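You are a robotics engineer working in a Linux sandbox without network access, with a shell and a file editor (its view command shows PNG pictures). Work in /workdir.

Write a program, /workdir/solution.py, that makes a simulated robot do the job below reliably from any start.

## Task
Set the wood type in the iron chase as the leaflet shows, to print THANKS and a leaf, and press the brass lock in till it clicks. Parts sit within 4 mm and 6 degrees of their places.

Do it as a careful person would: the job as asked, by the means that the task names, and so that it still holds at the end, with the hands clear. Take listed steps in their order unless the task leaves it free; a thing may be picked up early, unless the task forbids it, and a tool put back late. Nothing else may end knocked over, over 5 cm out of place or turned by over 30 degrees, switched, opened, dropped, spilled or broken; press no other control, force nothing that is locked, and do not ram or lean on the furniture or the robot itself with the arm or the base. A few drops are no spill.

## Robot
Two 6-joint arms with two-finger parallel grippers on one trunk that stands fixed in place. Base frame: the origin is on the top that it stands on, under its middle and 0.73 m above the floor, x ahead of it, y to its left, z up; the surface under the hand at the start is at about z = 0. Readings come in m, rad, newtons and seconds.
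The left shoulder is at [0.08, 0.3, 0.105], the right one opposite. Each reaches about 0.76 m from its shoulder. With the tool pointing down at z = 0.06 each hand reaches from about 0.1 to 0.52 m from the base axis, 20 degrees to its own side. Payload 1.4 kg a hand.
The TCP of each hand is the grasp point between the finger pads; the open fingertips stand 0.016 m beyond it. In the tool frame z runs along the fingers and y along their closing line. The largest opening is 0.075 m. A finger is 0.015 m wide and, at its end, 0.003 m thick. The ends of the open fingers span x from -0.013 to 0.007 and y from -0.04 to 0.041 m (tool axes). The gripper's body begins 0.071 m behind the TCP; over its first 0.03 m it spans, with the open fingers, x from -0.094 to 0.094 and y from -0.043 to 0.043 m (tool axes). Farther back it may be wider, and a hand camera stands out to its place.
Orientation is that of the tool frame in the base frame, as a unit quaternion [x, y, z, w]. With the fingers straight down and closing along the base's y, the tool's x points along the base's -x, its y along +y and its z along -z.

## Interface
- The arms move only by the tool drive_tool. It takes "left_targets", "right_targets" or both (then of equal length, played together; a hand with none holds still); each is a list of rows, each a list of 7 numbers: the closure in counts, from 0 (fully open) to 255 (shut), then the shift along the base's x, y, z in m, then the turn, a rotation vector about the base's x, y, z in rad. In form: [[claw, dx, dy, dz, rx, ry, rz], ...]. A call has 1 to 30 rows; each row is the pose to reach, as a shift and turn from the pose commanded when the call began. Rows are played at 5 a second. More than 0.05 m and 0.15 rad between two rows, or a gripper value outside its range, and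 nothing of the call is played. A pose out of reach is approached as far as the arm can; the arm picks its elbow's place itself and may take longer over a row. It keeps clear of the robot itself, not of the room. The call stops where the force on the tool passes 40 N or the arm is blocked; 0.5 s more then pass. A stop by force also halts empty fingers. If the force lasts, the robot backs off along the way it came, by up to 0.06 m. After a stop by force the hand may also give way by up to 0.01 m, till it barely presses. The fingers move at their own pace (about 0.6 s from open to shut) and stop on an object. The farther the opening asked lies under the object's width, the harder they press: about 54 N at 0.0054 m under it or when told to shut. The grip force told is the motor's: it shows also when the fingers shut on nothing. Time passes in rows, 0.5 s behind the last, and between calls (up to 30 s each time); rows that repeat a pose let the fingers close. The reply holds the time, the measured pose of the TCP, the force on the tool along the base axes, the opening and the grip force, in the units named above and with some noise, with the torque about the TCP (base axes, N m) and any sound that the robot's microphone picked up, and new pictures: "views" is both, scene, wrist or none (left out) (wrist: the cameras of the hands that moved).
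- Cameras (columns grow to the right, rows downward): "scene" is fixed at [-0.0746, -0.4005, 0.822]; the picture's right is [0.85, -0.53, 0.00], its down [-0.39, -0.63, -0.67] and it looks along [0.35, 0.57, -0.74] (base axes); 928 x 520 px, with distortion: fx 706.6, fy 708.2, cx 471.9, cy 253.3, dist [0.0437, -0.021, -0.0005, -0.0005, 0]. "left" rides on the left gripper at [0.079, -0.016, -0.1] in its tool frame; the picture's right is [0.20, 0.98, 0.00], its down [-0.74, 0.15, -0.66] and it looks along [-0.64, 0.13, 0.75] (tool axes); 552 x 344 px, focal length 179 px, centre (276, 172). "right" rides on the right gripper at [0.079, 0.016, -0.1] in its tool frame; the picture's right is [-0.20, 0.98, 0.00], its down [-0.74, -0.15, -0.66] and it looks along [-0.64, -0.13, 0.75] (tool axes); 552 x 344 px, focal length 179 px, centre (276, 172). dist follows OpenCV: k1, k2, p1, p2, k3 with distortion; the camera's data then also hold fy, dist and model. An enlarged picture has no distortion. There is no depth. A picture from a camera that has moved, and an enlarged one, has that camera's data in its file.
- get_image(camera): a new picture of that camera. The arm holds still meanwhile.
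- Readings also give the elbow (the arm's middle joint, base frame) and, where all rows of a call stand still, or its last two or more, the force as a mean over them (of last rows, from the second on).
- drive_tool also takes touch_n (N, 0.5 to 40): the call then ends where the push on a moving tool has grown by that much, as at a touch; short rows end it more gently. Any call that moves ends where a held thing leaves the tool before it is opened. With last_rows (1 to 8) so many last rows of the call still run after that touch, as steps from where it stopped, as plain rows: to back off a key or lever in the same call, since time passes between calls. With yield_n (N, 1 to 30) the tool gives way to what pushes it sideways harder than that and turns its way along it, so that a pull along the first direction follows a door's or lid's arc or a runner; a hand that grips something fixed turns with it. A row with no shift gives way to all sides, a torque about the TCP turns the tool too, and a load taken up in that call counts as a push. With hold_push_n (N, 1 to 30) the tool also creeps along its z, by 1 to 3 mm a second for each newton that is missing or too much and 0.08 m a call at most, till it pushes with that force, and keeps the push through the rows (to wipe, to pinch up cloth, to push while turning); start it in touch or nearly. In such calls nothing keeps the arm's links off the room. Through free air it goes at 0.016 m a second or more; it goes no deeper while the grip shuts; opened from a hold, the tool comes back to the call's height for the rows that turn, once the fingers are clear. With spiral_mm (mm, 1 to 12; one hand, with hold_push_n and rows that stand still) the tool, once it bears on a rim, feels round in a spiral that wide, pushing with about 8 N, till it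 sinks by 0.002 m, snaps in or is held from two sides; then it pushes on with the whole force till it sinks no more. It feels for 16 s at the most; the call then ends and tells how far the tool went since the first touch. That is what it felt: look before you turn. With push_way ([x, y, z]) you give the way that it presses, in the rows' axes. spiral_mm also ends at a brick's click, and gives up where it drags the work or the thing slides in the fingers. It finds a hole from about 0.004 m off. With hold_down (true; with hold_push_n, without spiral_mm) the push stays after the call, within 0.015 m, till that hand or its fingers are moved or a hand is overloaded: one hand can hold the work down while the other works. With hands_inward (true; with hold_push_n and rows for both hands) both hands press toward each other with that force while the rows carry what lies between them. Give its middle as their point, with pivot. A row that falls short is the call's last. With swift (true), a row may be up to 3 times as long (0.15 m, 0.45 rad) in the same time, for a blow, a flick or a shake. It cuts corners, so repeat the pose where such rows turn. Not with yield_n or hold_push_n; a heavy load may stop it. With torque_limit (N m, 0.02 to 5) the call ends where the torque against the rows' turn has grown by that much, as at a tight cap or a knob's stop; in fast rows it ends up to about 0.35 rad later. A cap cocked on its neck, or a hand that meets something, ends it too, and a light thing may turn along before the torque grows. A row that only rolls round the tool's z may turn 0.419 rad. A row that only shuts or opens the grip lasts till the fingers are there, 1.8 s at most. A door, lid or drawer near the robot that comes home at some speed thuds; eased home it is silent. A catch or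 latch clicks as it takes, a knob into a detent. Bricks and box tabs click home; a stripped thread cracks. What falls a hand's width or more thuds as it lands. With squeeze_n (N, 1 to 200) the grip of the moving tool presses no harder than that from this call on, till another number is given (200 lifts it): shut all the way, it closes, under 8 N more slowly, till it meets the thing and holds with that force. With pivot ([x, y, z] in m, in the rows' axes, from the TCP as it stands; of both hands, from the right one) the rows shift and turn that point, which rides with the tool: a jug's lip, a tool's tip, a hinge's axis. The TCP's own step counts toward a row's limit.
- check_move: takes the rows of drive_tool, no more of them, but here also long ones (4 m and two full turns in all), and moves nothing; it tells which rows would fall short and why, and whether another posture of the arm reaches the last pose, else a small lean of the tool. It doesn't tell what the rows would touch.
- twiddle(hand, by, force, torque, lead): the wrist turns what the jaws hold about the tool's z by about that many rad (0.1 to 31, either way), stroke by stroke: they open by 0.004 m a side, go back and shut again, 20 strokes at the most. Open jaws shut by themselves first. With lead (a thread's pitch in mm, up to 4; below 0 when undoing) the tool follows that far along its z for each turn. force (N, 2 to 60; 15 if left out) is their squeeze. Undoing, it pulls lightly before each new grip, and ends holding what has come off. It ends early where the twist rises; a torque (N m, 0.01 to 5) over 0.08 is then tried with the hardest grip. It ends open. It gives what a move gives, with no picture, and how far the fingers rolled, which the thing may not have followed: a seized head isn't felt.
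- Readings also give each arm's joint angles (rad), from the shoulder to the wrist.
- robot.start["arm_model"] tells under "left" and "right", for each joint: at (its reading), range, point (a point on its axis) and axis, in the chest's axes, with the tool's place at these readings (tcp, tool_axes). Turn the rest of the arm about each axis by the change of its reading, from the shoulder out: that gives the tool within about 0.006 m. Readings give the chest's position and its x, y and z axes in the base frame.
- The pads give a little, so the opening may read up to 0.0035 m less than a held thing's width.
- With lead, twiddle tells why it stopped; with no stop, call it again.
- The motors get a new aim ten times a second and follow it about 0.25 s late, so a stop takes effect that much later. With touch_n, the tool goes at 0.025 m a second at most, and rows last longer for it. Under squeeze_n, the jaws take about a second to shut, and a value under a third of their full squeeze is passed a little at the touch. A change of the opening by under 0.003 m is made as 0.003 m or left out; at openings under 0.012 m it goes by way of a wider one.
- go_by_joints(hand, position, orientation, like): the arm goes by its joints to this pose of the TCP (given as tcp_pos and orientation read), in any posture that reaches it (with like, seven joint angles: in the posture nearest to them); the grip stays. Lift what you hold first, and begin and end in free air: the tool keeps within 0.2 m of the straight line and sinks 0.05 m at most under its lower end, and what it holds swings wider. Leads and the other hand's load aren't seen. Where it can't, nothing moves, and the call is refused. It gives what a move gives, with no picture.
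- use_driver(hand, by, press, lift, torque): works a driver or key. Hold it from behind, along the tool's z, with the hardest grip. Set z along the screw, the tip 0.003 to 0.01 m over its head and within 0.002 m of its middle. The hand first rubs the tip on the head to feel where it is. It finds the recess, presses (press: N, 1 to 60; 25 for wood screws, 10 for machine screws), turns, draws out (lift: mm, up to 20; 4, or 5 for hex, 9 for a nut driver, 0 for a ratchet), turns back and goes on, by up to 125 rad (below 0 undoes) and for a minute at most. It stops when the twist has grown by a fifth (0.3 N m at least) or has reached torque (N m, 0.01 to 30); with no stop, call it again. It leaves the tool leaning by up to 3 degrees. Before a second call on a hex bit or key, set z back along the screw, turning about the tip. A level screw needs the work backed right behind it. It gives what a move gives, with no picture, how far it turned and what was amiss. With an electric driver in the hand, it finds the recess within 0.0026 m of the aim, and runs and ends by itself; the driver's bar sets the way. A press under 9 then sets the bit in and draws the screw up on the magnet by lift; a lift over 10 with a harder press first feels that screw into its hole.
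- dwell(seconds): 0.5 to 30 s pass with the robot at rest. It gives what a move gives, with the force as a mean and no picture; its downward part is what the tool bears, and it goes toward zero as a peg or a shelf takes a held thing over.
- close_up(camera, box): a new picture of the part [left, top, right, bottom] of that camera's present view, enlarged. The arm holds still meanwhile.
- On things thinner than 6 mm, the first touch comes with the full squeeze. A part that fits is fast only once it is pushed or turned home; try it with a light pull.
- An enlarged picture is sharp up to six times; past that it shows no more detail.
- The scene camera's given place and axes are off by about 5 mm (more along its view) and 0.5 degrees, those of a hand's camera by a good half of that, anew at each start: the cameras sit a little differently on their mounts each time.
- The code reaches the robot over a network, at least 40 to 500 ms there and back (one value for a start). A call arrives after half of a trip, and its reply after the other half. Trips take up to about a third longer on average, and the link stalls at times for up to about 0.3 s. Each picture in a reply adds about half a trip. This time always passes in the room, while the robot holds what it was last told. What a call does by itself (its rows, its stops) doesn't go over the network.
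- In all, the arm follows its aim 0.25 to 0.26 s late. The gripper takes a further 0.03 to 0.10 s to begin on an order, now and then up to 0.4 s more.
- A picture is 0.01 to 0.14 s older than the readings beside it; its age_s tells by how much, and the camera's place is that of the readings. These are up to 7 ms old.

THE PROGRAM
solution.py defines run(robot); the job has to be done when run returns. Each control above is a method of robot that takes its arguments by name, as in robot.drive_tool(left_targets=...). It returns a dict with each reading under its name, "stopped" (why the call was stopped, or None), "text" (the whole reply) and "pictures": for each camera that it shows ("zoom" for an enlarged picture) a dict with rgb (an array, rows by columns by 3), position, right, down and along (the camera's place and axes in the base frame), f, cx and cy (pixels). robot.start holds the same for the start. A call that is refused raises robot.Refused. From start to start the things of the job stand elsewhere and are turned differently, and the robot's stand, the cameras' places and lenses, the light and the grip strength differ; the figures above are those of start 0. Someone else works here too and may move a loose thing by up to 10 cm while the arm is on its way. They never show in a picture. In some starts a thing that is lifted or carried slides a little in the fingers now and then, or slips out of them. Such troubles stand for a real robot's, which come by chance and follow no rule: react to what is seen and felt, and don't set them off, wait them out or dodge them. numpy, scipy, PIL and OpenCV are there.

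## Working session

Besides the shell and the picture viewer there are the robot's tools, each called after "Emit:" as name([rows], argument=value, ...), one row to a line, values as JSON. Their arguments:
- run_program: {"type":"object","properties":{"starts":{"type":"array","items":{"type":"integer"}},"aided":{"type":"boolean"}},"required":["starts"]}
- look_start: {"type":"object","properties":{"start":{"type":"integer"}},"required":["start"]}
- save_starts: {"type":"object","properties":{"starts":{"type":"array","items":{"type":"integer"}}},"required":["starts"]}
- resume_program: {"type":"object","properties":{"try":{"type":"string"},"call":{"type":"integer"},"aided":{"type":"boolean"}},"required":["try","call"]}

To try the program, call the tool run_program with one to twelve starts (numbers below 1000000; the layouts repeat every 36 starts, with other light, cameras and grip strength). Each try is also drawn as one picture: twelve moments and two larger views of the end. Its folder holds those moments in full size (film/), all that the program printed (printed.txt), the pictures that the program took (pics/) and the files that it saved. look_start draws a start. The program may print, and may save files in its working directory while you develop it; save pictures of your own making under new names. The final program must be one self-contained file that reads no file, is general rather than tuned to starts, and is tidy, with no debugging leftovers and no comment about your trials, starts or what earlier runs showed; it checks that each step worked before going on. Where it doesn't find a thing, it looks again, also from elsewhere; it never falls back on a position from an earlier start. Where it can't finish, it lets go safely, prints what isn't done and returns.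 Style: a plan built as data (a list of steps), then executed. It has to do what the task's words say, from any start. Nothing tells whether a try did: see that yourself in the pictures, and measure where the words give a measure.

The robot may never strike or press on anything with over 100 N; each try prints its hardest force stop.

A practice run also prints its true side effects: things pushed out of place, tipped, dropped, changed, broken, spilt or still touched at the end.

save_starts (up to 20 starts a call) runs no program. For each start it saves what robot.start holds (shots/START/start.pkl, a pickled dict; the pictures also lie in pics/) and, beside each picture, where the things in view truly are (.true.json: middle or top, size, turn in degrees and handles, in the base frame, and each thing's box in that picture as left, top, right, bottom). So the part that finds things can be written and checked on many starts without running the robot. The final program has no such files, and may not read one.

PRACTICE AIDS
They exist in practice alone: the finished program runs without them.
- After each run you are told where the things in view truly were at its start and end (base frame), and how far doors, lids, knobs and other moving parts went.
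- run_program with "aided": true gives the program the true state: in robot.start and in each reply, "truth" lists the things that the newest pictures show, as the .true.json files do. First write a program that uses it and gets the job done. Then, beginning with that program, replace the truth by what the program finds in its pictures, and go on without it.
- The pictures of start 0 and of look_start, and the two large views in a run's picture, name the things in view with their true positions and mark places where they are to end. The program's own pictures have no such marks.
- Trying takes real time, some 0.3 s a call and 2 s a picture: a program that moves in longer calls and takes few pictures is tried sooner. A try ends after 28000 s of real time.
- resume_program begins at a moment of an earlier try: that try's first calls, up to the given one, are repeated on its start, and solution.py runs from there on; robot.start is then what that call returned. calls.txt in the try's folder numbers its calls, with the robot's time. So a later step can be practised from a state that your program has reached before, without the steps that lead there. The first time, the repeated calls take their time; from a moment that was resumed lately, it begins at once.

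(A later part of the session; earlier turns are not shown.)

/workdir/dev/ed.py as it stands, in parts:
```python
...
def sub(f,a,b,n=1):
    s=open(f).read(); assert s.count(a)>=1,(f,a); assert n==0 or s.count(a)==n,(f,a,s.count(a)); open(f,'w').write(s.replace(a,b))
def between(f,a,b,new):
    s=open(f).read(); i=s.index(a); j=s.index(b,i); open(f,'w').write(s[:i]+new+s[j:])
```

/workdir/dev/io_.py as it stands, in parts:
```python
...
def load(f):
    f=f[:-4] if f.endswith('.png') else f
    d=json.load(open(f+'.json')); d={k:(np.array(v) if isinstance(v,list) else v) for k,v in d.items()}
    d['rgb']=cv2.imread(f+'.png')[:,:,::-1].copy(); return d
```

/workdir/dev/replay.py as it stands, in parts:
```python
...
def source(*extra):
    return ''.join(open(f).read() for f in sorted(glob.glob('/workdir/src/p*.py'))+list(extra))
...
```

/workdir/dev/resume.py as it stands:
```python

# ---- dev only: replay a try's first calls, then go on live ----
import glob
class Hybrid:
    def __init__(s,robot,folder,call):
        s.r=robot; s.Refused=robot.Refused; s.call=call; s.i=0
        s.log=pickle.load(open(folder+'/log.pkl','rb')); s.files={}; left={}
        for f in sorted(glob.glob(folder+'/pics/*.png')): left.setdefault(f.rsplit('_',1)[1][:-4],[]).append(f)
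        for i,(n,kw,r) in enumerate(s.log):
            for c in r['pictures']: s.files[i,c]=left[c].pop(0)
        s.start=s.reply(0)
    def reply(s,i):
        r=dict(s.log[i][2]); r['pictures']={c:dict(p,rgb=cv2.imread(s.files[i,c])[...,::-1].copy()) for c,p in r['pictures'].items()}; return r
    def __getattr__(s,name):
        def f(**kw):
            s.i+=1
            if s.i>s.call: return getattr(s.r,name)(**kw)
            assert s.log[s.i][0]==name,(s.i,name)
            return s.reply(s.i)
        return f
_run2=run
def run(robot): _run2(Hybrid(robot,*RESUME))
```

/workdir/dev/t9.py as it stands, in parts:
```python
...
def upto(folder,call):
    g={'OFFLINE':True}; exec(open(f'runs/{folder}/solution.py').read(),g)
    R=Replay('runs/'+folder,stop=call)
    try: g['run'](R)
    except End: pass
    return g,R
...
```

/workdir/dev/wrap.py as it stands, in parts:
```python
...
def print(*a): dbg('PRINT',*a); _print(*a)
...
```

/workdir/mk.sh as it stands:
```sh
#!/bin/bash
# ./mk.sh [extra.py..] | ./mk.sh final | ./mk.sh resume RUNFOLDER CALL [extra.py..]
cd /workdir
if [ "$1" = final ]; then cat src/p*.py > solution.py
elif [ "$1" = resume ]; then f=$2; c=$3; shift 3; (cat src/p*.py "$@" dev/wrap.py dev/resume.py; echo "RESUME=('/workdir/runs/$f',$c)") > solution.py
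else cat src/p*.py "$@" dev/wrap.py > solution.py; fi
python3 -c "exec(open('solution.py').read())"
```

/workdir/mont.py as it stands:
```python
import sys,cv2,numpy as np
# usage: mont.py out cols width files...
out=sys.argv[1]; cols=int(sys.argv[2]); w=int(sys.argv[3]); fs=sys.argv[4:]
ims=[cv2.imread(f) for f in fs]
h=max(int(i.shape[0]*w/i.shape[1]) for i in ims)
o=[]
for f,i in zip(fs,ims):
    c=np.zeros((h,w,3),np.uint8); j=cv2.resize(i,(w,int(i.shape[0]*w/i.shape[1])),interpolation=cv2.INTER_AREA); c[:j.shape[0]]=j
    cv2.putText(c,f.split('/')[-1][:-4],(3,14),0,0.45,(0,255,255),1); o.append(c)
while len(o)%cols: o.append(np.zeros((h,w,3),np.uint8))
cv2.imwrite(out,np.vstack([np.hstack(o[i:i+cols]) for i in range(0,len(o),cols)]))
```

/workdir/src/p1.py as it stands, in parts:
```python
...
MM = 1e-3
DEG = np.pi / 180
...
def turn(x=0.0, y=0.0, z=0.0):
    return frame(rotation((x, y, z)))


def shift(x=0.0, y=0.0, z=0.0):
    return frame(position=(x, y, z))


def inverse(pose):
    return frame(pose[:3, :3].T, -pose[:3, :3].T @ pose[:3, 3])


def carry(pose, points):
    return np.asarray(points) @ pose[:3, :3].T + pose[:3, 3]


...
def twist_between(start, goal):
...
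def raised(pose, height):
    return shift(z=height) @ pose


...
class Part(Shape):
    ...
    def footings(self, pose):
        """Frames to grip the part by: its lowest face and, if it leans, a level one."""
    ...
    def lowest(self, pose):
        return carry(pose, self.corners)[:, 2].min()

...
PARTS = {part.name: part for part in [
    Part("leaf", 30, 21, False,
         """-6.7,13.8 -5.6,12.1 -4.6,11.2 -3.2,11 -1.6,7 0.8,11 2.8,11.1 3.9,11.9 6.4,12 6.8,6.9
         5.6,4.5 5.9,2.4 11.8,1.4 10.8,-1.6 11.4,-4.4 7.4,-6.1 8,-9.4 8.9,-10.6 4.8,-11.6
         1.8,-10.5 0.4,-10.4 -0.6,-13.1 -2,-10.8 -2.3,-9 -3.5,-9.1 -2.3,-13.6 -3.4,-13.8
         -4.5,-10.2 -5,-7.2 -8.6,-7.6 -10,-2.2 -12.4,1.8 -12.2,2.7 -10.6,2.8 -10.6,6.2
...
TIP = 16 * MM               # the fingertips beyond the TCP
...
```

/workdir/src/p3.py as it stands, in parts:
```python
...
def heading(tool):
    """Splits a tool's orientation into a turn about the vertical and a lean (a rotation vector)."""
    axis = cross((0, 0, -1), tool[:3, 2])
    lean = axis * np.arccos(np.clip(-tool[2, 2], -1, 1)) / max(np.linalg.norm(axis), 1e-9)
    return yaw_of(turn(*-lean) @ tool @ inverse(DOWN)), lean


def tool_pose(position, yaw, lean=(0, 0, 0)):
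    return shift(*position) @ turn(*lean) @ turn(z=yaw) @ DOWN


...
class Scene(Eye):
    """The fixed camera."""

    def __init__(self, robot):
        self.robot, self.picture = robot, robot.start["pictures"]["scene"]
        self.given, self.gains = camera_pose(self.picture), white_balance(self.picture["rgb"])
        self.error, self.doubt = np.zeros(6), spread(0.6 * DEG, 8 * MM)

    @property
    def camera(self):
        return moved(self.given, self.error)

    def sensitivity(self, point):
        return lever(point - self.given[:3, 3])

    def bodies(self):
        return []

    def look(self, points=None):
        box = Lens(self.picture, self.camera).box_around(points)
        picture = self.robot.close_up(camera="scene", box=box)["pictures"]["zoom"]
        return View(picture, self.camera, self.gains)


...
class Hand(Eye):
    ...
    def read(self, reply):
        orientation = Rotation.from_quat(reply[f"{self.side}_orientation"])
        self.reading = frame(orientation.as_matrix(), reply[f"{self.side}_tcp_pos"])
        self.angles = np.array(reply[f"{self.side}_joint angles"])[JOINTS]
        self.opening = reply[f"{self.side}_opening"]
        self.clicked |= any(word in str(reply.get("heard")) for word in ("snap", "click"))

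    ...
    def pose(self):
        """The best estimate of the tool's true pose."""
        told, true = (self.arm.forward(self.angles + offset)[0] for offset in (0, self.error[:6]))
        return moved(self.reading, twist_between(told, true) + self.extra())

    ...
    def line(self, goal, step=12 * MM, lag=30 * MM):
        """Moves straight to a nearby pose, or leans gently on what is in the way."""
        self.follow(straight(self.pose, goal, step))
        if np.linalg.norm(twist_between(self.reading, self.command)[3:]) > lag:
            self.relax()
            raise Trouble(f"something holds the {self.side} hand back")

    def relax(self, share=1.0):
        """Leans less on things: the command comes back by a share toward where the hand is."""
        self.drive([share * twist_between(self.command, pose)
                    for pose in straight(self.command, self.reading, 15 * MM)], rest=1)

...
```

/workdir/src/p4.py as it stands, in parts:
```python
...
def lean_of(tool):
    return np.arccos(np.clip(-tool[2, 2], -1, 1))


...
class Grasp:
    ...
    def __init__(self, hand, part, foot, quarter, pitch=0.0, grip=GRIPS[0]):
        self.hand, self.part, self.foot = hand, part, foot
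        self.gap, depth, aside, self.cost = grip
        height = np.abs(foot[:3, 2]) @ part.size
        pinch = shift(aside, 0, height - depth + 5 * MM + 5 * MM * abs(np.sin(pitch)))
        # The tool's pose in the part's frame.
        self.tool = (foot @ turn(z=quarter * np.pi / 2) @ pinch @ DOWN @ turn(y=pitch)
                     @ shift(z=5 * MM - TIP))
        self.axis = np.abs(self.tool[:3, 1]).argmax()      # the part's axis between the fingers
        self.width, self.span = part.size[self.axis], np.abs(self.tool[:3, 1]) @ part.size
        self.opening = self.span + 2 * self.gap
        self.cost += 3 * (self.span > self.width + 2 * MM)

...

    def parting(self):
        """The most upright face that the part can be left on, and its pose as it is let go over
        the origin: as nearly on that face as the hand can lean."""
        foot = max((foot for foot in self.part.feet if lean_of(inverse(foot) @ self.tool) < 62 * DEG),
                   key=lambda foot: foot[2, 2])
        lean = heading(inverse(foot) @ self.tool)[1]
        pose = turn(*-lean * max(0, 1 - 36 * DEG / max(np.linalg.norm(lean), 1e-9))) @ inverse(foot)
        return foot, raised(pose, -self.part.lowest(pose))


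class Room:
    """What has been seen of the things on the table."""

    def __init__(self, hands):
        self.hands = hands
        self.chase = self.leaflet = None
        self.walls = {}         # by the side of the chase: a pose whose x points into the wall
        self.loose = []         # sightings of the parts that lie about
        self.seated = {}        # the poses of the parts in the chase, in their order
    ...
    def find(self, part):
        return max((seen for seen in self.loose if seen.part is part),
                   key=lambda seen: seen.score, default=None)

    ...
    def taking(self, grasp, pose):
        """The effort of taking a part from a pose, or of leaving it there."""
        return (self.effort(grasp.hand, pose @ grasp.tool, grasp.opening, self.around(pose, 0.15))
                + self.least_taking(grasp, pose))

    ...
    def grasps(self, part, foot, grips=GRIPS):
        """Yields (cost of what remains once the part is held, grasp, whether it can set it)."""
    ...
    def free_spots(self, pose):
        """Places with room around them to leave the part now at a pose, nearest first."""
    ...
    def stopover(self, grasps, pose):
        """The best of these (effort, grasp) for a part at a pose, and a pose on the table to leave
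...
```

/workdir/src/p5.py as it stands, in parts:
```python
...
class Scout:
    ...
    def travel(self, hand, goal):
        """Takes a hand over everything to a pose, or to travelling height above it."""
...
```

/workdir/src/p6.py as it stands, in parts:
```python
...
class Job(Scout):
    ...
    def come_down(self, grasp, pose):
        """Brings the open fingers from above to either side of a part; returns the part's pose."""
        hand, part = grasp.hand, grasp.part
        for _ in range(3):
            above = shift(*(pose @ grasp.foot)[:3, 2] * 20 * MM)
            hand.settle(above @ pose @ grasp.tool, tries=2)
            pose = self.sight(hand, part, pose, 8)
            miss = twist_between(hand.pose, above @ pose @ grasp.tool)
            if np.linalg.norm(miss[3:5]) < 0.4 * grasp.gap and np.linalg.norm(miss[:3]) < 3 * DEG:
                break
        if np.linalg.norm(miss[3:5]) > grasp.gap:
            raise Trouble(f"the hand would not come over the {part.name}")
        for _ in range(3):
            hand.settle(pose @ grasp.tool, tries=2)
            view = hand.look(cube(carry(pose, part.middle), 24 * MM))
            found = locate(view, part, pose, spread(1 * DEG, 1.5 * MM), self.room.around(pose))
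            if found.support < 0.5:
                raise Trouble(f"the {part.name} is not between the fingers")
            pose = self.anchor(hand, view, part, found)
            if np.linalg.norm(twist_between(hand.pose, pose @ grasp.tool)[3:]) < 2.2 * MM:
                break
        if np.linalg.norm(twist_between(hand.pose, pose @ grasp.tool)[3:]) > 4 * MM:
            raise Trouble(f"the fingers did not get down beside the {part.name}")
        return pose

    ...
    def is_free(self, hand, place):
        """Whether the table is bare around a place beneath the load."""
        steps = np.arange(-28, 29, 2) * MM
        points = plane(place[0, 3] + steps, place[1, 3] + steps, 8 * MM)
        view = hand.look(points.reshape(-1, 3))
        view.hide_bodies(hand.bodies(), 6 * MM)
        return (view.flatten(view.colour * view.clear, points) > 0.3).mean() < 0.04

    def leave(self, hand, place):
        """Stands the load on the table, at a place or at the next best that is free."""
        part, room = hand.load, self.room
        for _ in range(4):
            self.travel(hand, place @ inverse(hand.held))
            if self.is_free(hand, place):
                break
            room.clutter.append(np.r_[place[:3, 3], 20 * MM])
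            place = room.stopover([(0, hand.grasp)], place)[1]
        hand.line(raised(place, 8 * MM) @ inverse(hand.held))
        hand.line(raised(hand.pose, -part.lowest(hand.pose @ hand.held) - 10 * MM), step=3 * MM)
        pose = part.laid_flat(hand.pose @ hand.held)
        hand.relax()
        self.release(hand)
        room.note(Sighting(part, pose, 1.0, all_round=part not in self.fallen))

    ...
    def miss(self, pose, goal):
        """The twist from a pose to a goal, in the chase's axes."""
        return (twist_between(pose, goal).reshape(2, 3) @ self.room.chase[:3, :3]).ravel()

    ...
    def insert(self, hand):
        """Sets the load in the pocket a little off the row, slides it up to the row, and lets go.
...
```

```bash
cd /workdir && sed -n '/inject S/,$p' runs/020_start0/dbg.txt | cut -c1-220 | head -40; cat dev/t16.py; cat dev/t9.py
```

```text
[139] PRINT inject S ['chase', -6, -3, 25, 0] (344,172,48 90d t0)
[142] PRINT S: injected slip; trying again
[145]   id left {S0.48 K0.43} S:0.42/33 K:0.27/31 T:0.41/26 <0.61t36 0.59t18 0.58t36> S:0.97/131 S:0.97/131 S:0.98/127 S:0.18/24 S:0.18/12 S:0.48/43 S:0.67/71 S:0.61/41 S:0.20/22 S:0.97/128 -> S 0.84 (341,171,17 88d t26)
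[145] plan S (341,171,17 88d t26) left y0 lean29 w32/32 g4 c3 e5.0 via None cpu 16
[151]   sight ch:0.96/523 S:0.99/121 (341,172,17 89d t26) TRUE s [340 162  29] 88d t25
[153]   sight S:0.95/117 (341,172,17 89d t26) TRUE s [340 162  29] 88d t25
[161] PRINT S: something holds the left hand back; trying again
[163] PRINT S: there is no free place to put the S down; trying again
[164] PRINT S: there is no free place to put the S down; trying again
[165] PRINT S: there is no free place to put the S down; trying again
[166] PRINT S: there is no free place to put the S down; trying again
[167] PRINT S: there is no free place to put the S down; trying again
[168] PRINT S: there is no free place to put the S down; trying again
[168] PRINT set: the S could not be taken; trying again
[169] ===== S 
[170] PRINT S: there is no free place to put the S down; trying again
[171] PRINT S: there is no free place to put the S down; trying again
[172] PRINT S: there is no free place to put the S down; trying again
[173] PRINT S: there is no free place to put the S down; trying again
[174] PRINT S: there is no free place to put the S down; trying again
[175] PRINT S: there is no free place to put the S down; trying again
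[176] PRINT S: there is no free place to put the S down; trying again
[177] PRINT S: there is no free place to put the S down; trying again
[177] PRINT set: the S could not be taken; trying again
[178] ===== S 
[179] PRINT S: there is no free place to put the S down; trying again
[180] PRINT S: there is no free place to put the S down; trying again
[181] PRINT S: there is no free place to put the S down; trying again
[182] PRINT S: there is no free place to put the S down; trying again
[183] PRINT S: there is no free place to put the S down; trying again
[184] PRINT S: there is no free place to put the S down; trying again
[185] PRINT S: there is no free place to put the S down; trying again
[186] PRINT S: there is no free place to put the S down; trying again
[186] PRINT Stopped: the S could not be taken. Not done: set S, set K, set N, set A, set H, set T, proofread, set lock, press lock, inspect.
[189] cpu 133 pics 62
import sys; sys.path.insert(0,'dev')
from t9 import upto
from replay import source
for run,call,name in (("019_start0",198,'S'),("019_start16",378,'N')):
    g0,R=upto(run,call); j=g0['JOB'][0]; old=j.room
    g={}; exec(source(),g)
    import types
    new=g['Job'](types.SimpleNamespace(start=R.start)); room=new.room
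    room.chase,room.leaflet,room.walls,room.seated=old.chase,old.leaflet,old.walls,old.seated
    room.loose=[g['Sighting'](g['PARTS'][s.part.name],s.pose,s.score) for s in old.loose]
    for a,b in zip(new.hands,j.hands): a.error=b.error
    part=g['PARTS'][name]; pose=room.find(part).pose
    res=[(room.taking(gr,pose),gr) for _,gr,_ in room.grasps(part,part.foot(pose))]
    for c,gr in sorted(res,key=lambda r:r[0])[:5]: print(name,round(c,1),gr.hand.side,gr.span,gr.cost,round(g['lean_of'](gr.tool)/g['DEG']),round(g['lean_of'](pose@gr.tool)/g['DEG']))
globals().update(g); hand=new.hands[0]
print('leaflet',room.leaflet[:3,3], 'pose',(inverse(room.chase)@pose).round(3))
for q in (0,2):
  for p in (0,15,-15):
   for grip in GRIPS[6:]:
    gr=Grasp(hand,part,part.foot(pose),q,p*DEG,grip); tool=pose@gr.tool; a=hand.angles_for(tool)
    if a is None: continue
    f,w,u=hand.balls(tool,gr.opening,a); B=np.vstack([f,w])
    print(q,p,round(grip[2]/MM),'lee %.2f fix %.0f'%(hand.leeway(a),room.fixture_gap(B)/MM),[(getattr(s,'name','ch'),round(box_gap(B,s,pl)/MM,1).item()) for s,pl in room.around(pose,.06)],'%.1f'%room.strain(hand,raised(tool,.042),gr.opening))
import sys; sys.path.insert(0,'dev')
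from replay import *
def upto(folder,call):
    g={'OFFLINE':True}; exec(open(f'runs/{folder}/solution.py').read(),g)
    R=Replay('runs/'+folder,stop=call)
    try: g['run'](R)
    except End: pass
    return g,R
if __name__=='__main__':
  for folder,call in (('013_start3',63),('013_start4',236),('013_start6',216)):
    g,R=upto(folder,call); j=g['JOB'][0]; h=j.busy; room=j.room; T=g['LR'][0].truth
    print(folder,[l[:150] for l in g['DBG'][-3:-1]], [R.log[i][0] for i in range(call-3,call+1)])
    off=room.chase[:2,3]-np.array(T['iron chase']['centre'][:2]); t=[x for x in R.log[0][2]['truth'] if 'leaflet' in x['name']][0]
    print(' leaflet est',g['xy'](room.leaflet),'true centre+off',np.round((np.array(t['centre'][:2])+off)*1000),t['yaw'],t['size'],'centre in est frame',np.round(1000*g['carry'](g['inverse'](room.leaflet),np.r_[np.array(t['centre'][:2])+off,0])))
    f,w,u=h.balls(h.pose,h.opening,h.angles); B=np.vstack([f,w])
    gaps=[g['leaflet_gap'](b[None],room.leaflet) for b in B]; o=np.argsort(gaps)[:4]
    print(' hand',g['xy'](h.pose),'open',h.opening,[(int(i),round(gaps[i]*1000),np.round(1000*g['carry'](g['inverse'](room.leaflet),B[i,:3])).tolist(),np.round(1000*g['carry'](g['inverse'](h.pose),B[i,:3])).tolist()) for i in o])
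```

```bash
cd /workdir && python3 - <<'E'
import pickle,numpy as np
L=pickle.load(open('runs/020_start0/log.pkl','rb'))
n=0
for i,(name,kw,r) in enumerate(L):
    if name=='close_up': n+=1
    if 139<=i<=163:
        print(i,name,n if name=='close_up' else '',(np.array(r['left_tcp_pos'])*1000).round(1) if 'left_tcp_pos' in r else '',r.get('left_force'),r.get('left_opening'),np.round(np.array(kw['left_targets'][-1][1:4])*1000,1) if 'left_targets' in kw else '')
E
ls runs/020_start0/pics | head -100 | tr '\n' ' '
```

```text
139 drive_tool  [333.7 152.7  76.3] [0.8, -1.1, -0.1] 0.0309 [-0.6 -2.6 -6.7]
140 drive_tool  [334.2 152.3  76.4] [1.5, 0.4, 0.2] 0.0389 [0. 0. 0.]
141 drive_tool  [334.2 152.3  76.4] [1.0, -0.3, 0.2] 0.0389 [0. 0. 0.]
142 drive_tool  [333.8 152.6  76.4] [-0.6, 0.5, -0.6] 0.0 [0. 0. 0.]
143 drive_tool  [334.  152.6  76.8] [1.1, -0.7, 0.6] 0.0 [-0.1  0.5  0.1]
144 drive_tool  [334.1 152.7  76.7] [1.1, -0.1, 0.2] 0.0479 [0. 0. 0.]
145 close_up 57  None None 
146 drive_tool  [333.7 152.9  76.8] [0.5, -0.7, -0.5] 0.0399 [0. 0. 0.]
147 check_move   None None [ 15.8   7.7 -29.9]
148 drive_tool  [346.4 157.   72.7] [1.0, 0.1, 0.1] 0.0399 [10.7  4.8 -6.3]
149 drive_tool  [349.5 161.1  66.7] [0.3, -0.4, 0.0] 0.0399 [ 4.8  2.9 -2.6]
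150 close_up 58  None None 
151 close_up 59  None None 
152 drive_tool  [354.  162.6  64.9] [-1.0, -0.1, -0.2] 0.0399 [ 5.   1.7 -2.9]
153 close_up 60  None None 
154 drive_tool  [347.6 162.4  49.3] [1.4, -0.4, 2.3] 0.0399 [ -8.2   0.3 -19.4]
155 drive_tool  [347.2 162.   49. ] [2.0, 0.3, 2.4] 0.0399 [-1.7  0.5 -3.7]
156 close_up 61  None None 
157 drive_tool  [347.1 161.9  48.7] [1.6, 1.3, 5.6] 0.0398 [-2.4 -0.7 -3.8]
158 drive_tool  [346.7 161.6  48.2] [0.6, 2.9, 7.5] 0.0398 [-2.3 -0.6 -3.6]
159 close_up 62  None None 
160 drive_tool  [346.7 161.4  47.9] [2.1, 3.8, 7.2] 0.0398 [-2.3 -0.5 -3.8]
161 drive_tool  [346.4 161.5  49.6] [0.7, 0.6, 1.0] 0.0399 [ 8.9 -0.4 18.4]
162 drive_tool  [346.  161.3  50. ] [-0.5, 0.4, -0.3] 0.0399 [-0.3  0.1  1.7]
163 drive_tool  [345.4 161.4  65. ] [0.1, 0.9, -0.9] 0.0399 [-0.2  0.  16.8]
000_left.json 000_left.png 000_right.json 000_right.png 000_scene.json 000_scene.png 002_zoom.json 002_zoom.png 004_zoom.json 004_zoom.png 005_zoom.json 005_zoom.png 010_zoom.json 010_zoom.png 011_zoom.json 011_zoom.png 012_zoom.json 012_zoom.png 013_zoom.json 013_zoom.png 014_zoom.json 014_zoom.png 015_zoom.json 015_zoom.png 016_zoom.json 016_zoom.png 017_zoom.json 017_zoom.png 018_zoom.json 018_zoom.png 019_zoom.json 019_zoom.png 021_zoom.json 021_zoom.png 022_zoom.json 022_zoom.png 023_zoom.json 023_zoom.png 027_zoom.json 027_zoom.png 028_zoom.json 028_zoom.png 035_zoom.json 035_zoom.png 039_zoom.json 039_zoom.png 042_zoom.json 042_zoom.png 046_zoom.json 046_zoom.png 050_zoom.json 050_zoom.png 051_zoom.json 051_zoom.png 059_zoom.json 059_zoom.png 064_zoom.json 064_zoom.png 065_zoom.json 065_zoom.png 068_zoom.json 068_zoom.png 071_zoom.json 071_zoom.png 073_zoom.json 073_zoom.png 077_zoom.json 077_zoom.png 081_zoom.json 081_zoom.png 095_zoom.json 095_zoom.png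 097_zoom.json 097_zoom.png 101_zoom.json 101_zoom.png 104_zoom.json 104_zoom.png 108_zoom.json 108_zoom.png 109_zoom.json 109_zoom.png 111_zoom.json 111_zoom.png 113_zoom.json 113_zoom.png 116_zoom.json 116_zoom.png 118_zoom.json 118_zoom.png 120_zoom.json 120_zoom.png 122_zoom.json 122_zoom.png 125_zoom.json 125_zoom.png 127_zoom.json 127_zoom.png 131_zoom.json 131_zoom.png 
```

```bash
cd /workdir && f=$(ls runs/020_start0/pics/*zoom.png | tail -6); python3 mont.py m.png 3 520 $f; ls runs/020_start0/film | head -20
```

```text
00_0s.png
01_17s.png
02_40s.png
03_60s.png
04_87s.png
05_105s.png
06_135s.png
07_163s.png
08_205s.png
09_245s.png
10_319s.png
11_357s.png
```

View /workdir/m.png

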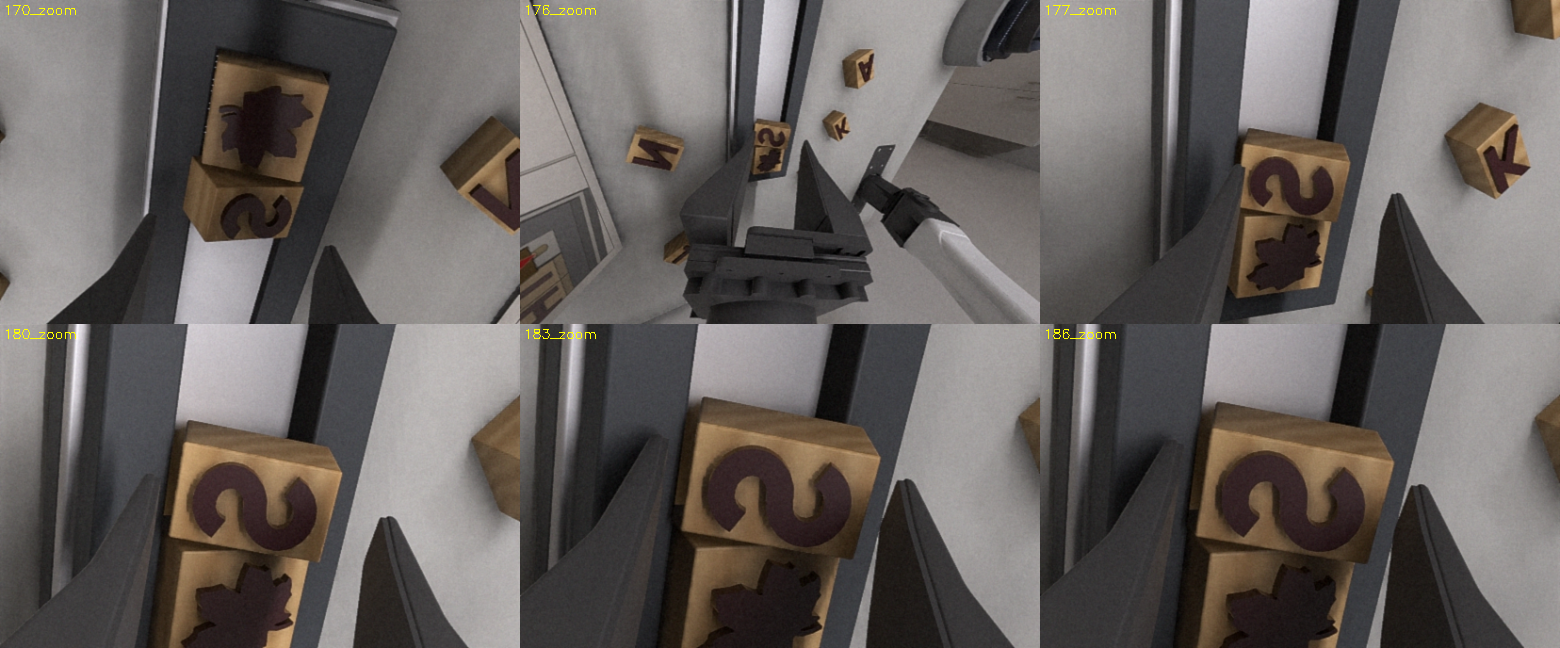

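```bash
cd /workdir && cat > dev/state.py <<'E'
import sys; sys.path.insert(0,'dev')
from t9 import upto
from replay import source
import types, pickle, os, numpy as np
def state(run,call):
    """room state of a run at a call, loaded into the current source"""
    f=f'/tmp/state_{run}_{call}.pkl'
    if not os.path.exists(f):
        g0,R=upto(run,call); j=g0['JOB'][0]; o=j.room
        pickle.dump(dict(start=R.start,chase=o.chase,leaflet=o.leaflet,walls=o.walls,seated=o.seated,loose=[(s.part.name,s.pose,s.score) for s in o.loose],err=[h.error for h in j.hands],
            setbacks=[(h.side,p) for h,p in getattr(o,'setbacks',[])]),open(f,'wb'))
    S=pickle.load(open(f,'rb')); g={}; exec(source(),g)
    new=g['Job'](types.SimpleNamespace(start=S['start'])); room=new.room
    room.chase,room.leaflet,room.walls,room.seated=S['chase'],S['leaflet'],S['walls'],S['seated']
    room.loose=[g['Sighting'](g['PARTS'][n],p,s) for n,p,s in S['loose']]
    for a,e in zip(new.hands,S['err']): a.error=e
    room.setbacks=[(new.hands[s=='right'],p) for s,p in S['setbacks']]
    return g,new
E
cat > dev/t17.py <<'E'
import sys; sys.path.insert(0,'dev')
from state import *
import time
for run,call,name in (("020_start0",163,'S'),("020_start16",207,'S')):
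    g,j=state(run,call); globals().update(g); room=j.room
    part=PARTS[name]; pose=room.find(part).pose
    print(run,[ (s.part.name,(s.pose[:2,3]*1000).round().tolist()) for s in room.loose], 'chase',room.chase[:2,3], len(room.free_spots(pose)))
    res=[(rem+room.taking(gr,pose),rem,gr,d,i) for i,foot in enumerate(part.footings(pose)) for rem,gr,d in room.grasps(part,foot)]
    for c,rem,gr,d,i in sorted(res,key=lambda r:r[0])[:8]:
        foot,parting=gr.parting()
        best=min((room.taking(gr,spot@turn(z=y)@parting) for _,spot in room.free_spots(pose)[:4] for y in np.arange(0,360,30)*DEG),default=None)
        print(name,round(c,1),round(rem,1),d,'foot',i,gr.hand.side,'span',round(gr.span/MM),'cost',gr.cost,'lean/part',round(lean_of(gr.tool)/DEG),'lean',round(lean_of(pose@gr.tool)/DEG),'leave',best, 'tip z',carry(parting@gr.tool,[[0,gr.opening/2,TIP],[0,-gr.opening/2,TIP]])[:,2].round(4))
E
time python3 dev/t17.py
```

```text
leaf: injected slip; trying again
S: injected slip; trying again
S: something holds the left hand back; trying again
S: there is no free place to put the S down; trying again
<function run at 0x7fc1367eefc0> [('lock', [262.0, 246.0]), ('N', [440.0, 190.0]), ('H', [383.0, -93.0]), ('K', [240.0, 168.0]), ('A', [234.0, 100.0]), ('T', [432.0, 313.0]), ('S', [341.0, 172.0])] chase [0.3 0.1] 121
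S 6.4 3.0 False foot 1 left span 39 cost 3 lean/part 26 lean 0 leave inf tip z [ 0.0 -0.0]
S 6.4 3.0 False foot 1 left span 39 cost 3 lean/part 26 lean 0 leave inf tip z [-0.0  0.0]
S 6.5 3.0 False foot 1 left span 39 cost 3 lean/part 30 lean 15 leave inf tip z [ 0.0 -0.0]
S 6.5 3.0 False foot 1 left span 39 cost 3 lean/part 29 lean 15 leave inf tip z [-0.0  0.0]
S 6.6 3.0 False foot 1 left span 39 cost 3 lean/part 29 lean 15 leave inf tip z [ 0.0 -0.0]
S 7.2 3.0 False foot 1 left span 39 cost 3 lean/part 39 lean 30 leave inf tip z [-0.0  0.0]
S 7.2 3.0 False foot 1 left span 39 cost 3 lean/part 39 lean 30 leave inf tip z [ 0.0 -0.0]
S 7.3 3.0 False foot 1 left span 39 cost 3 lean/part 39 lean 30 leave inf tip z [ 0.0 -0.0]
leaf: injected slip; trying again
S: injected slip; trying again
S: something holds the left hand back; trying again
S: there is less room around the S than it seemed; trying again
S: there is less room around the S than it seemed; trying again
S: there is no free place to put the S down; trying again
<function run at 0x7fc1361a8720> [('K', [400.0, 386.0]), ('T', [230.0, 213.0]), ('N', [213.0, 79.0]), ('H', [109.0, 159.0]), ('lock', [269.0, -99.0]), ('A', [132.0, -67.0]), ('S', [357.0, 164.0])] chase [0.3 0.1] 94
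S 6.3 3.0 False foot 1 left span 39 cost 3 lean/part 28 lean 0 leave inf tip z [-0.0  0.0]
S 6.3 3.0 False foot 1 left span 39 cost 3 lean/part 28 lean 0 leave inf tip z [ 0.0 -0.0]
S 6.4 3.0 False foot 1 left span 39 cost 3 lean/part 31 lean 15 leave inf tip z [-0.0  0.0]
S 6.4 3.0 False foot 1 left span 39 cost 3 lean/part 31 lean 15 leave inf tip z [ 0.0 -0.0]
S 6.5 3.0 False foot 1 left span 39 cost 3 lean/part 31 lean 15 leave inf tip z [-0.0  0.0]
S 6.6 0.0 True foot 0 left span 32 cost 5 lean/part 0 lean 28 leave 5.0 tip z [0.0 0.0]
S 7.1 3.0 False foot 1 left span 39 cost 3 lean/part 40 lean 30 leave inf tip z [ 0.0 -0.0]
S 7.2 3.0 False foot 1 left span 39 cost 3 lean/part 40 lean 30 leave inf tip z [-0.0  0.0]
real	0m56.771s
user	1m4.965s
sys	0m0.686s
```

```bash
cd /workdir && cat dev/ed.py && python3 - <<'E'
exec(open('dev/ed.py').read())
between(p4,'    def parting(self):','class Room:','''    def parting(self):
        """The most upright face that the part can be left on, and its pose as it is let go over
        the origin: as nearly on that face as the hand can lean with its fingertips level."""
        foot = max((foot for foot in self.part.feet if lean_of(inverse(foot) @ self.tool) < 62 * DEG),
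                   key=lambda foot: foot[2, 2])
        yaw, lean = heading(inverse(foot) @ self.tool)
        across = turn(z=yaw)[:3, 1]
        lean = across * np.clip(lean @ across, -36 * DEG, 36 * DEG)
        pose = tool_pose((0, 0, 0), yaw, lean) @ inverse(self.tool)
        return foot, shift(*-carry(pose, self.part.middle)[:2], -self.part.lowest(pose)) @ pose


''')
sub(p6,'''            self.travel(hand, place @ inverse(hand.held))
            if self.is_free(hand, place):
                break
            room.clutter.append(np.r_[place[:3, 3], 20 * MM])
            place = room.stopover([(0, hand.grasp)], place)[1]
        hand.line(raised(place, 8 * MM) @ inverse(hand.held))
''','''            tool = place @ hand.grasp.tool
            self.travel(hand, tool)
            if self.is_free(hand, place):
                break
            room.clutter.append(np.r_[place[:3, 3], 20 * MM])
            place = room.stopover([(0, hand.grasp)], place)[1]
        hand.line(raised(tool, 8 * MM - part.lowest(tool @ hand.held)))
''')
E
grep -n "def is_free" -A8 src/p6*.py
```

```text
p1,p2,p3,p4,p5,p6=(f'/workdir/src/p{i}.py' for i in range(1,7))
def sub(f,a,b,n=1):
    s=open(f).read(); assert s.count(a)>=1,(f,a); assert n==0 or s.count(a)==n,(f,a,s.count(a)); open(f,'w').write(s.replace(a,b))
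def between(f,a,b,new):
    s=open(f).read(); i=s.index(a); j=s.index(b,i); open(f,'w').write(s[:i]+new+s[j:])
113:    def is_free(self, hand, place):
114-        """Whether the table is bare around a place beneath the load."""
115-        steps = np.arange(-28, 29, 2) * MM
116-        points = plane(place[0, 3] + steps, place[1, 3] + steps, 8 * MM)
117-        view = hand.look(points.reshape(-1, 3))
118-        view.hide_bodies(hand.bodies(), 6 * MM)
119-        return (view.flatten(view.colour * view.clear, points) > 0.3).mean() < 0.04
120-
121-    def leave(self, hand, place):
```

```bash
cd /workdir && python3 - <<'E'
exec(open('dev/ed.py').read())
sub(p6,'''            if np.linalg.norm(twist_between(hand.pose, pose @ grasp.tool)[3:]) < 2.2 * MM:
                break
        if np.linalg.norm(twist_between(hand.pose, pose @ grasp.tool)[3:]) > 4 * MM:
            raise''','''            miss = (inverse(hand.pose) @ pose @ grasp.tool)[:3, 3]
            if np.linalg.norm(miss) < 2.2 * MM:
                break
            if hand.lag > 7 * MM:       # a finger stands on something, such as the chase's rim
                hand.relax(0.7)
                break
        if np.linalg.norm(miss[:2]) > 4 * MM or miss[2] > grasp.depth - 4.5 * MM:
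            raise''')
sub(p4,"self.gap, depth, aside, self.cost = grip","self.gap, self.depth, aside, self.cost = grip")
sub(p4,"height - depth + 5 * MM","height - self.depth + 5 * MM")
sub(p3,'''        if np.linalg.norm(twist_between(self.reading, self.command)[3:]) > lag:''','''        if self.lag > lag:''')
sub(p3,'''    def bodies(self):
        """The load, if''','''    @property
    def lag(self):
        """How far the hand has stayed behind its command."""
        return np.linalg.norm(self.command[:3, 3] - self.reading[:3, 3])

    def bodies(self):
        """The load, if''')
E
python3 dev/t17.py 2>&1 | cut -c1-150; ./mk.sh dev/inject.py; cat dev/inject.json
```

```text
<function run at 0x7fb2cab0eb60> [('lock', [262.0, 246.0]), ('N', [440.0, 190.0]), ('H', [383.0, -93.0]), ('K', [240.0, 168.0]), ('A', [234.0, 100.0])
S 6.4 3.0 False foot 1 left span 39 cost 3 lean/part 26 lean 0 leave 3.000047526737403 tip z [0.0122 0.0122]
S 6.4 3.0 False foot 1 left span 39 cost 3 lean/part 26 lean 0 leave 3.000047526737403 tip z [0.0122 0.0122]
S 6.5 3.0 False foot 1 left span 39 cost 3 lean/part 30 lean 15 leave 3.2444036089611843 tip z [0.0138 0.0138]
S 6.5 3.0 False foot 1 left span 39 cost 3 lean/part 29 lean 15 leave 3.2309866033731445 tip z [0.0138 0.0138]
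S 6.6 3.0 False foot 1 left span 39 cost 3 lean/part 29 lean 15 leave 3.2309866033731462 tip z [0.0138 0.0138]
S 7.2 3.0 False foot 1 left span 39 cost 3 lean/part 39 lean 30 leave 3.9335418801130517 tip z [0.0156 0.0156]
S 7.2 3.0 False foot 1 left span 39 cost 3 lean/part 39 lean 30 leave 3.9601569260025213 tip z [0.0156 0.0156]
S 7.3 3.0 False foot 1 left span 39 cost 3 lean/part 39 lean 30 leave 3.9335418801130553 tip z [0.0156 0.0156]
<function run at 0x7fb2c88d0860> [('K', [400.0, 386.0]), ('T', [230.0, 213.0]), ('N', [213.0, 79.0]), ('H', [109.0, 159.0]), ('lock', [269.0, -99.0]),
S 6.3 3.0 False foot 1 left span 39 cost 3 lean/part 28 lean 0 leave 3.0000720427454888 tip z [0.0125 0.0125]
S 6.3 3.0 False foot 1 left span 39 cost 3 lean/part 28 lean 0 leave 3.0000720427454852 tip z [0.0125 0.0125]
S 6.4 3.0 False foot 1 left span 39 cost 3 lean/part 31 lean 15 leave 3.2401581728089224 tip z [0.0141 0.0141]
S 6.4 3.0 False foot 1 left span 39 cost 3 lean/part 31 lean 15 leave 3.223844449547321 tip z [0.0141 0.0141]
S 6.5 3.0 False foot 1 left span 39 cost 3 lean/part 31 lean 15 leave 3.2238444495473226 tip z [0.0141 0.0141]
S 6.6 0.0 True foot 0 left span 32 cost 5 lean/part 0 lean 28 leave 5.0 tip z [0.0158 0.0158]
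S 7.1 3.0 False foot 1 left span 39 cost 3 lean/part 40 lean 30 leave 3.9073205352944824 tip z [0.0159 0.0159]
S 7.2 3.0 False foot 1 left span 39 cost 3 lean/part 40 lean 30 leave 3.907320535294486 tip z [0.0159 0.0159]
[{"leaf": ["chase", 0, 3, 18, 0], "S": ["chase", 0, 0, 18, 0], "K": ["chase", 0, 9, 18, 0], "N": ["chase", 0, -5, 25, 8], "A": ["chase", -22, 0, 20, 0], "H": ["chase", 0, 3, 12, 20], "T": ["chase", -4, 0, 18, 0], "lock": ["table", -60, 0, 0]}, {"leaf": ["chase", 5, -14, 18, 0], "S": ["chase", -6, -3, 25, 0], "K": ["chase", -10, 5, 25, -15], "N": ["chase", 0, -5, 25, 8], "A": ["chase", 0, 16, 20, 0], "H": ["chase", -30, 4, 20, 20], "T": ["chase", -3, -3, 20, 0], "lock": ["chase", 0, 2, 18, 0]}]
```

Emit:
run_program(starts=[0,16], aided=true)

```text
start 0: the program ran to its end; ended at 4740 s after 3753 calls; force stops 0; side effects: none; picture: runs/021_start0/film.png
truly, at the start (base frame, m): leaf block middle [0.288, 0.358, 0.012], turned -1.0 degrees; letter s block middle [0.245, -0.044, 0.012], turned 90.0 degrees; letter k block middle [0.233, 0.159, 0.012], turned 44.0 degrees; letter n block middle [0.433, 0.181, 0.012], turned 67.0 degrees; letter a block middle [0.228, 0.091, 0.012], turned 36.0 degrees; letter h block middle [0.376, -0.1, 0.012], turned -167.0 degrees; letter t block middle [0.426, 0.309, 0.012], turned 128.0 degrees; brass lock middle [0.255, 0.238, 0.011], turned -138.0 degrees; leaf pane middle [0.365, -0.307, 0.01], turned -165.0 degrees; leaf pane middle [0.48, -0.307, 0.01], turned 35.0 degrees; leaf pane middle [0.345, -0.235, 0.01], turned 91.0 degrees; leaf pane middle [0.479, -0.228, 0.01], turned 134.0 degrees; iron chase middle [0.34, 0.11, 0.012], turned -90.0 degrees; large silicone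 mat middle [0.36, -0.49, 0.001], turned -90.0 degrees; leaf frame middle [0.36, -0.492, 0.006], turned -90.0 degrees; thanks type leaflet middle [0.57, 0.079, 0.133], turned -91.0 degrees
truly, at the end (base frame, m): leaf block middle [0.341, 0.191, 0.024], turned -90.0 degrees; letter s block middle [0.341, 0.166, 0.024], turned -90.0 degrees; letter k block middle [0.341, 0.145, 0.024], turned -90.0 degrees; letter n block middle [0.341, 0.122, 0.024], turned -90.0 degrees; letter a block middle [0.341, 0.097, 0.024], turned -90.0 degrees; letter h block middle [0.34, 0.073, 0.024], turned 90.0 degrees; letter t block middle [0.34, 0.049, 0.024], turned -90.0 degrees; brass lock middle [0.244, 0.062, 0.011], turned 1.0 degrees; leaf pane middle [0.25, -0.329, 0.01], turned 74.0 degrees; leaf pane middle [0.237, -0.241, 0.01], turned 89.0 degrees; leaf pane middle [0.365, -0.307, 0.01], turned -165.0 degrees; leaf pane middle [0.345, -0.235, 0.01], turned 91.0 degrees; iron chase middle [0.34, 0.111, 0.012], turned -90.0 degrees; large silicone mat middle [0.36, -0.49, 0.001], turned -90.0 degrees; leaf frame middle [0.36, -0.492, 0.006], turned -90.0 degrees; leaf pane middle [0.48, -0.307, 0.01], turned 35.0 degrees
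leaf: injected slip; trying again
S: injected slip; trying again
K: injected slip; trying again
N: injected slip; trying again
A: injected slip; trying again
A: the A is no longer at (0.349, 0.108, 0.018); trying again
A: the A lies otherwise than it seemed; trying again
A: the A lies otherwise than it seemed; trying again
A: the A lies otherwise than it seemed; trying again
H: injected slip; trying again
T: injected slip; trying again
lock: injected slip; trying again
lock: the lock stays on the chase's rim; trying again
lock: the lock stays on the chase's rim; trying again
lock: the lock stays on the chase's rim; trying again
lock: the lock stays on the chase's rim; trying again
lock: the lock stays on the chase's rim; trying again
lock: the lock stays on the chase's rim; trying again
lock: the lock stays on the chase's rim; trying again
set: the lock could not be found; trying again
lock: the lock stays on the chase's rim; trying again
lock: the lock stays on the chase's rim; trying again
lock: the lock stays on the chase's rim; trying again
lock: the lock stays on the chase's rim; trying again
lock: the lock stays on the chase's rim; trying again
lock: the lock stays on the chase's rim; trying again
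lock: the lock stays on the chase's rim; trying again
lock: the lock stays on the chase's rim; trying again
set: the lock could not be found; trying again
lock: the lock stays on the chase's rim; trying again
lock: the lock stays on the chase's rim; trying again
lock: the lock stays on the chase's rim; trying again
lock: the lock stays on the chase's rim; trying again
lock: the lock stays on the chase's rim; trying again
lock: the lock stays on the chase's rim; trying again
lock: the lock stays on the chase's rim; trying again
lock: the lock stays on the chase's rim; trying again
Stopped: the lock could not be found. Not done: set lock, press lock, inspect.

start 16: the program ran to its end; ended at 1304 s after 983 calls; force stops 0; side effects: none; picture: runs/021_start16/film.png
truly, at the start (base frame, m): leaf block middle [0.226, 0.326, 0.012], turned 162.0 degrees; letter s block middle [0.311, -0.164, 0.012], turned -163.0 degrees; letter k block middle [0.389, 0.38, 0.012], turned 40.0 degrees; letter n block middle [0.205, 0.073, 0.012], turned 27.0 degrees; letter a block middle [0.126, -0.069, 0.012], turned 164.0 degrees; letter h block middle [0.101, 0.151, 0.012], turned 173.0 degrees; letter t block middle [0.221, 0.205, 0.012], turned 70.0 degrees; brass lock middle [0.261, -0.101, 0.011], turned -154.0 degrees; leaf pane middle [0.365, -0.307, 0.01], turned -165.0 degrees; leaf pane middle [0.48, -0.307, 0.01], turned 35.0 degrees; leaf pane middle [0.345, -0.235, 0.01], turned 91.0 degrees; leaf pane middle [0.479, -0.228, 0.01], turned 134.0 degrees; leaf pane middle [0.25, -0.329, 0.01], turned 74.0 degrees; leaf pane middle [0.237, -0.241, 0.01], turned 89.0 degrees; thanks type leaflet middle [0.535, 0.126, 0.133], turned -85.0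 degrees; iron chase middle [0.34, 0.11, 0.012], turned -90.0 degrees
truly, at the end (base frame, m): leaf block middle [0.341, 0.19, 0.024], turned -90.0 degrees; letter s block middle [0.34, 0.165, 0.024], turned 90.0 degrees; letter k block middle [0.34, 0.144, 0.024], turned -90.0 degrees; letter n block middle [0.34, 0.121, 0.024], turned 90.0 degrees; letter a block middle [0.34, 0.096, 0.024], turned -90.0 degrees; letter h block middle [0.341, 0.072, 0.024], turned -90.0 degrees; letter t block middle [0.34, 0.05, 0.024], turned -90.0 degrees; brass lock middle [0.34, 0.026, 0.023], turned 90.0 degrees; leaf pane middle [0.25, -0.329, 0.01], turned 74.0 degrees; leaf pane middle [0.237, -0.241, 0.01], turned 89.0 degrees; leaf pane middle [0.365, -0.307, 0.01], turned -165.0 degrees; leaf pane middle [0.345, -0.235, 0.01], turned 91.0 degrees; iron chase middle [0.34, 0.11, 0.012], turned -90.0 degrees; large silicone mat middle [0.36, -0.49, 0.001], turned -90.0 degrees; leaf frame middle [0.36, -0.492, 0.006], turned -90.0 degrees; leaf pane middle [0.48, -0.307, 0.01], turned 35.0 degrees
leaf: the leaf is no longer at (0.236, 0.332, 0.000); trying again
leaf: injected slip; trying again
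S: injected slip; trying again
K: there is less room around the K than it seemed; trying again
K: injected slip; trying again
K: the K lies otherwise than it seemed; trying again
N: injected slip; trying again
A: injected slip; trying again
A: the A lies otherwise than it seemed; trying again
A: the A is no longer at (0.358, 0.083, 0.021); trying again
A: the A lies otherwise than it seemed; trying again
A: the A is no longer at (0.336, 0.084, 0.021); trying again
A: the A lies otherwise than it seemed; trying again
A: the A lies otherwise than it seemed; trying again
A: the A lies otherwise than it seemed; trying again
set: the A could not be taken; trying again
A: the A lies otherwise than it seemed; trying again
H: the fingers did not get down beside the H; trying again
H: injected slip; trying again
T: injected slip; trying again
lock: injected slip; trying again
The type is set and the lock has clicked home.
```

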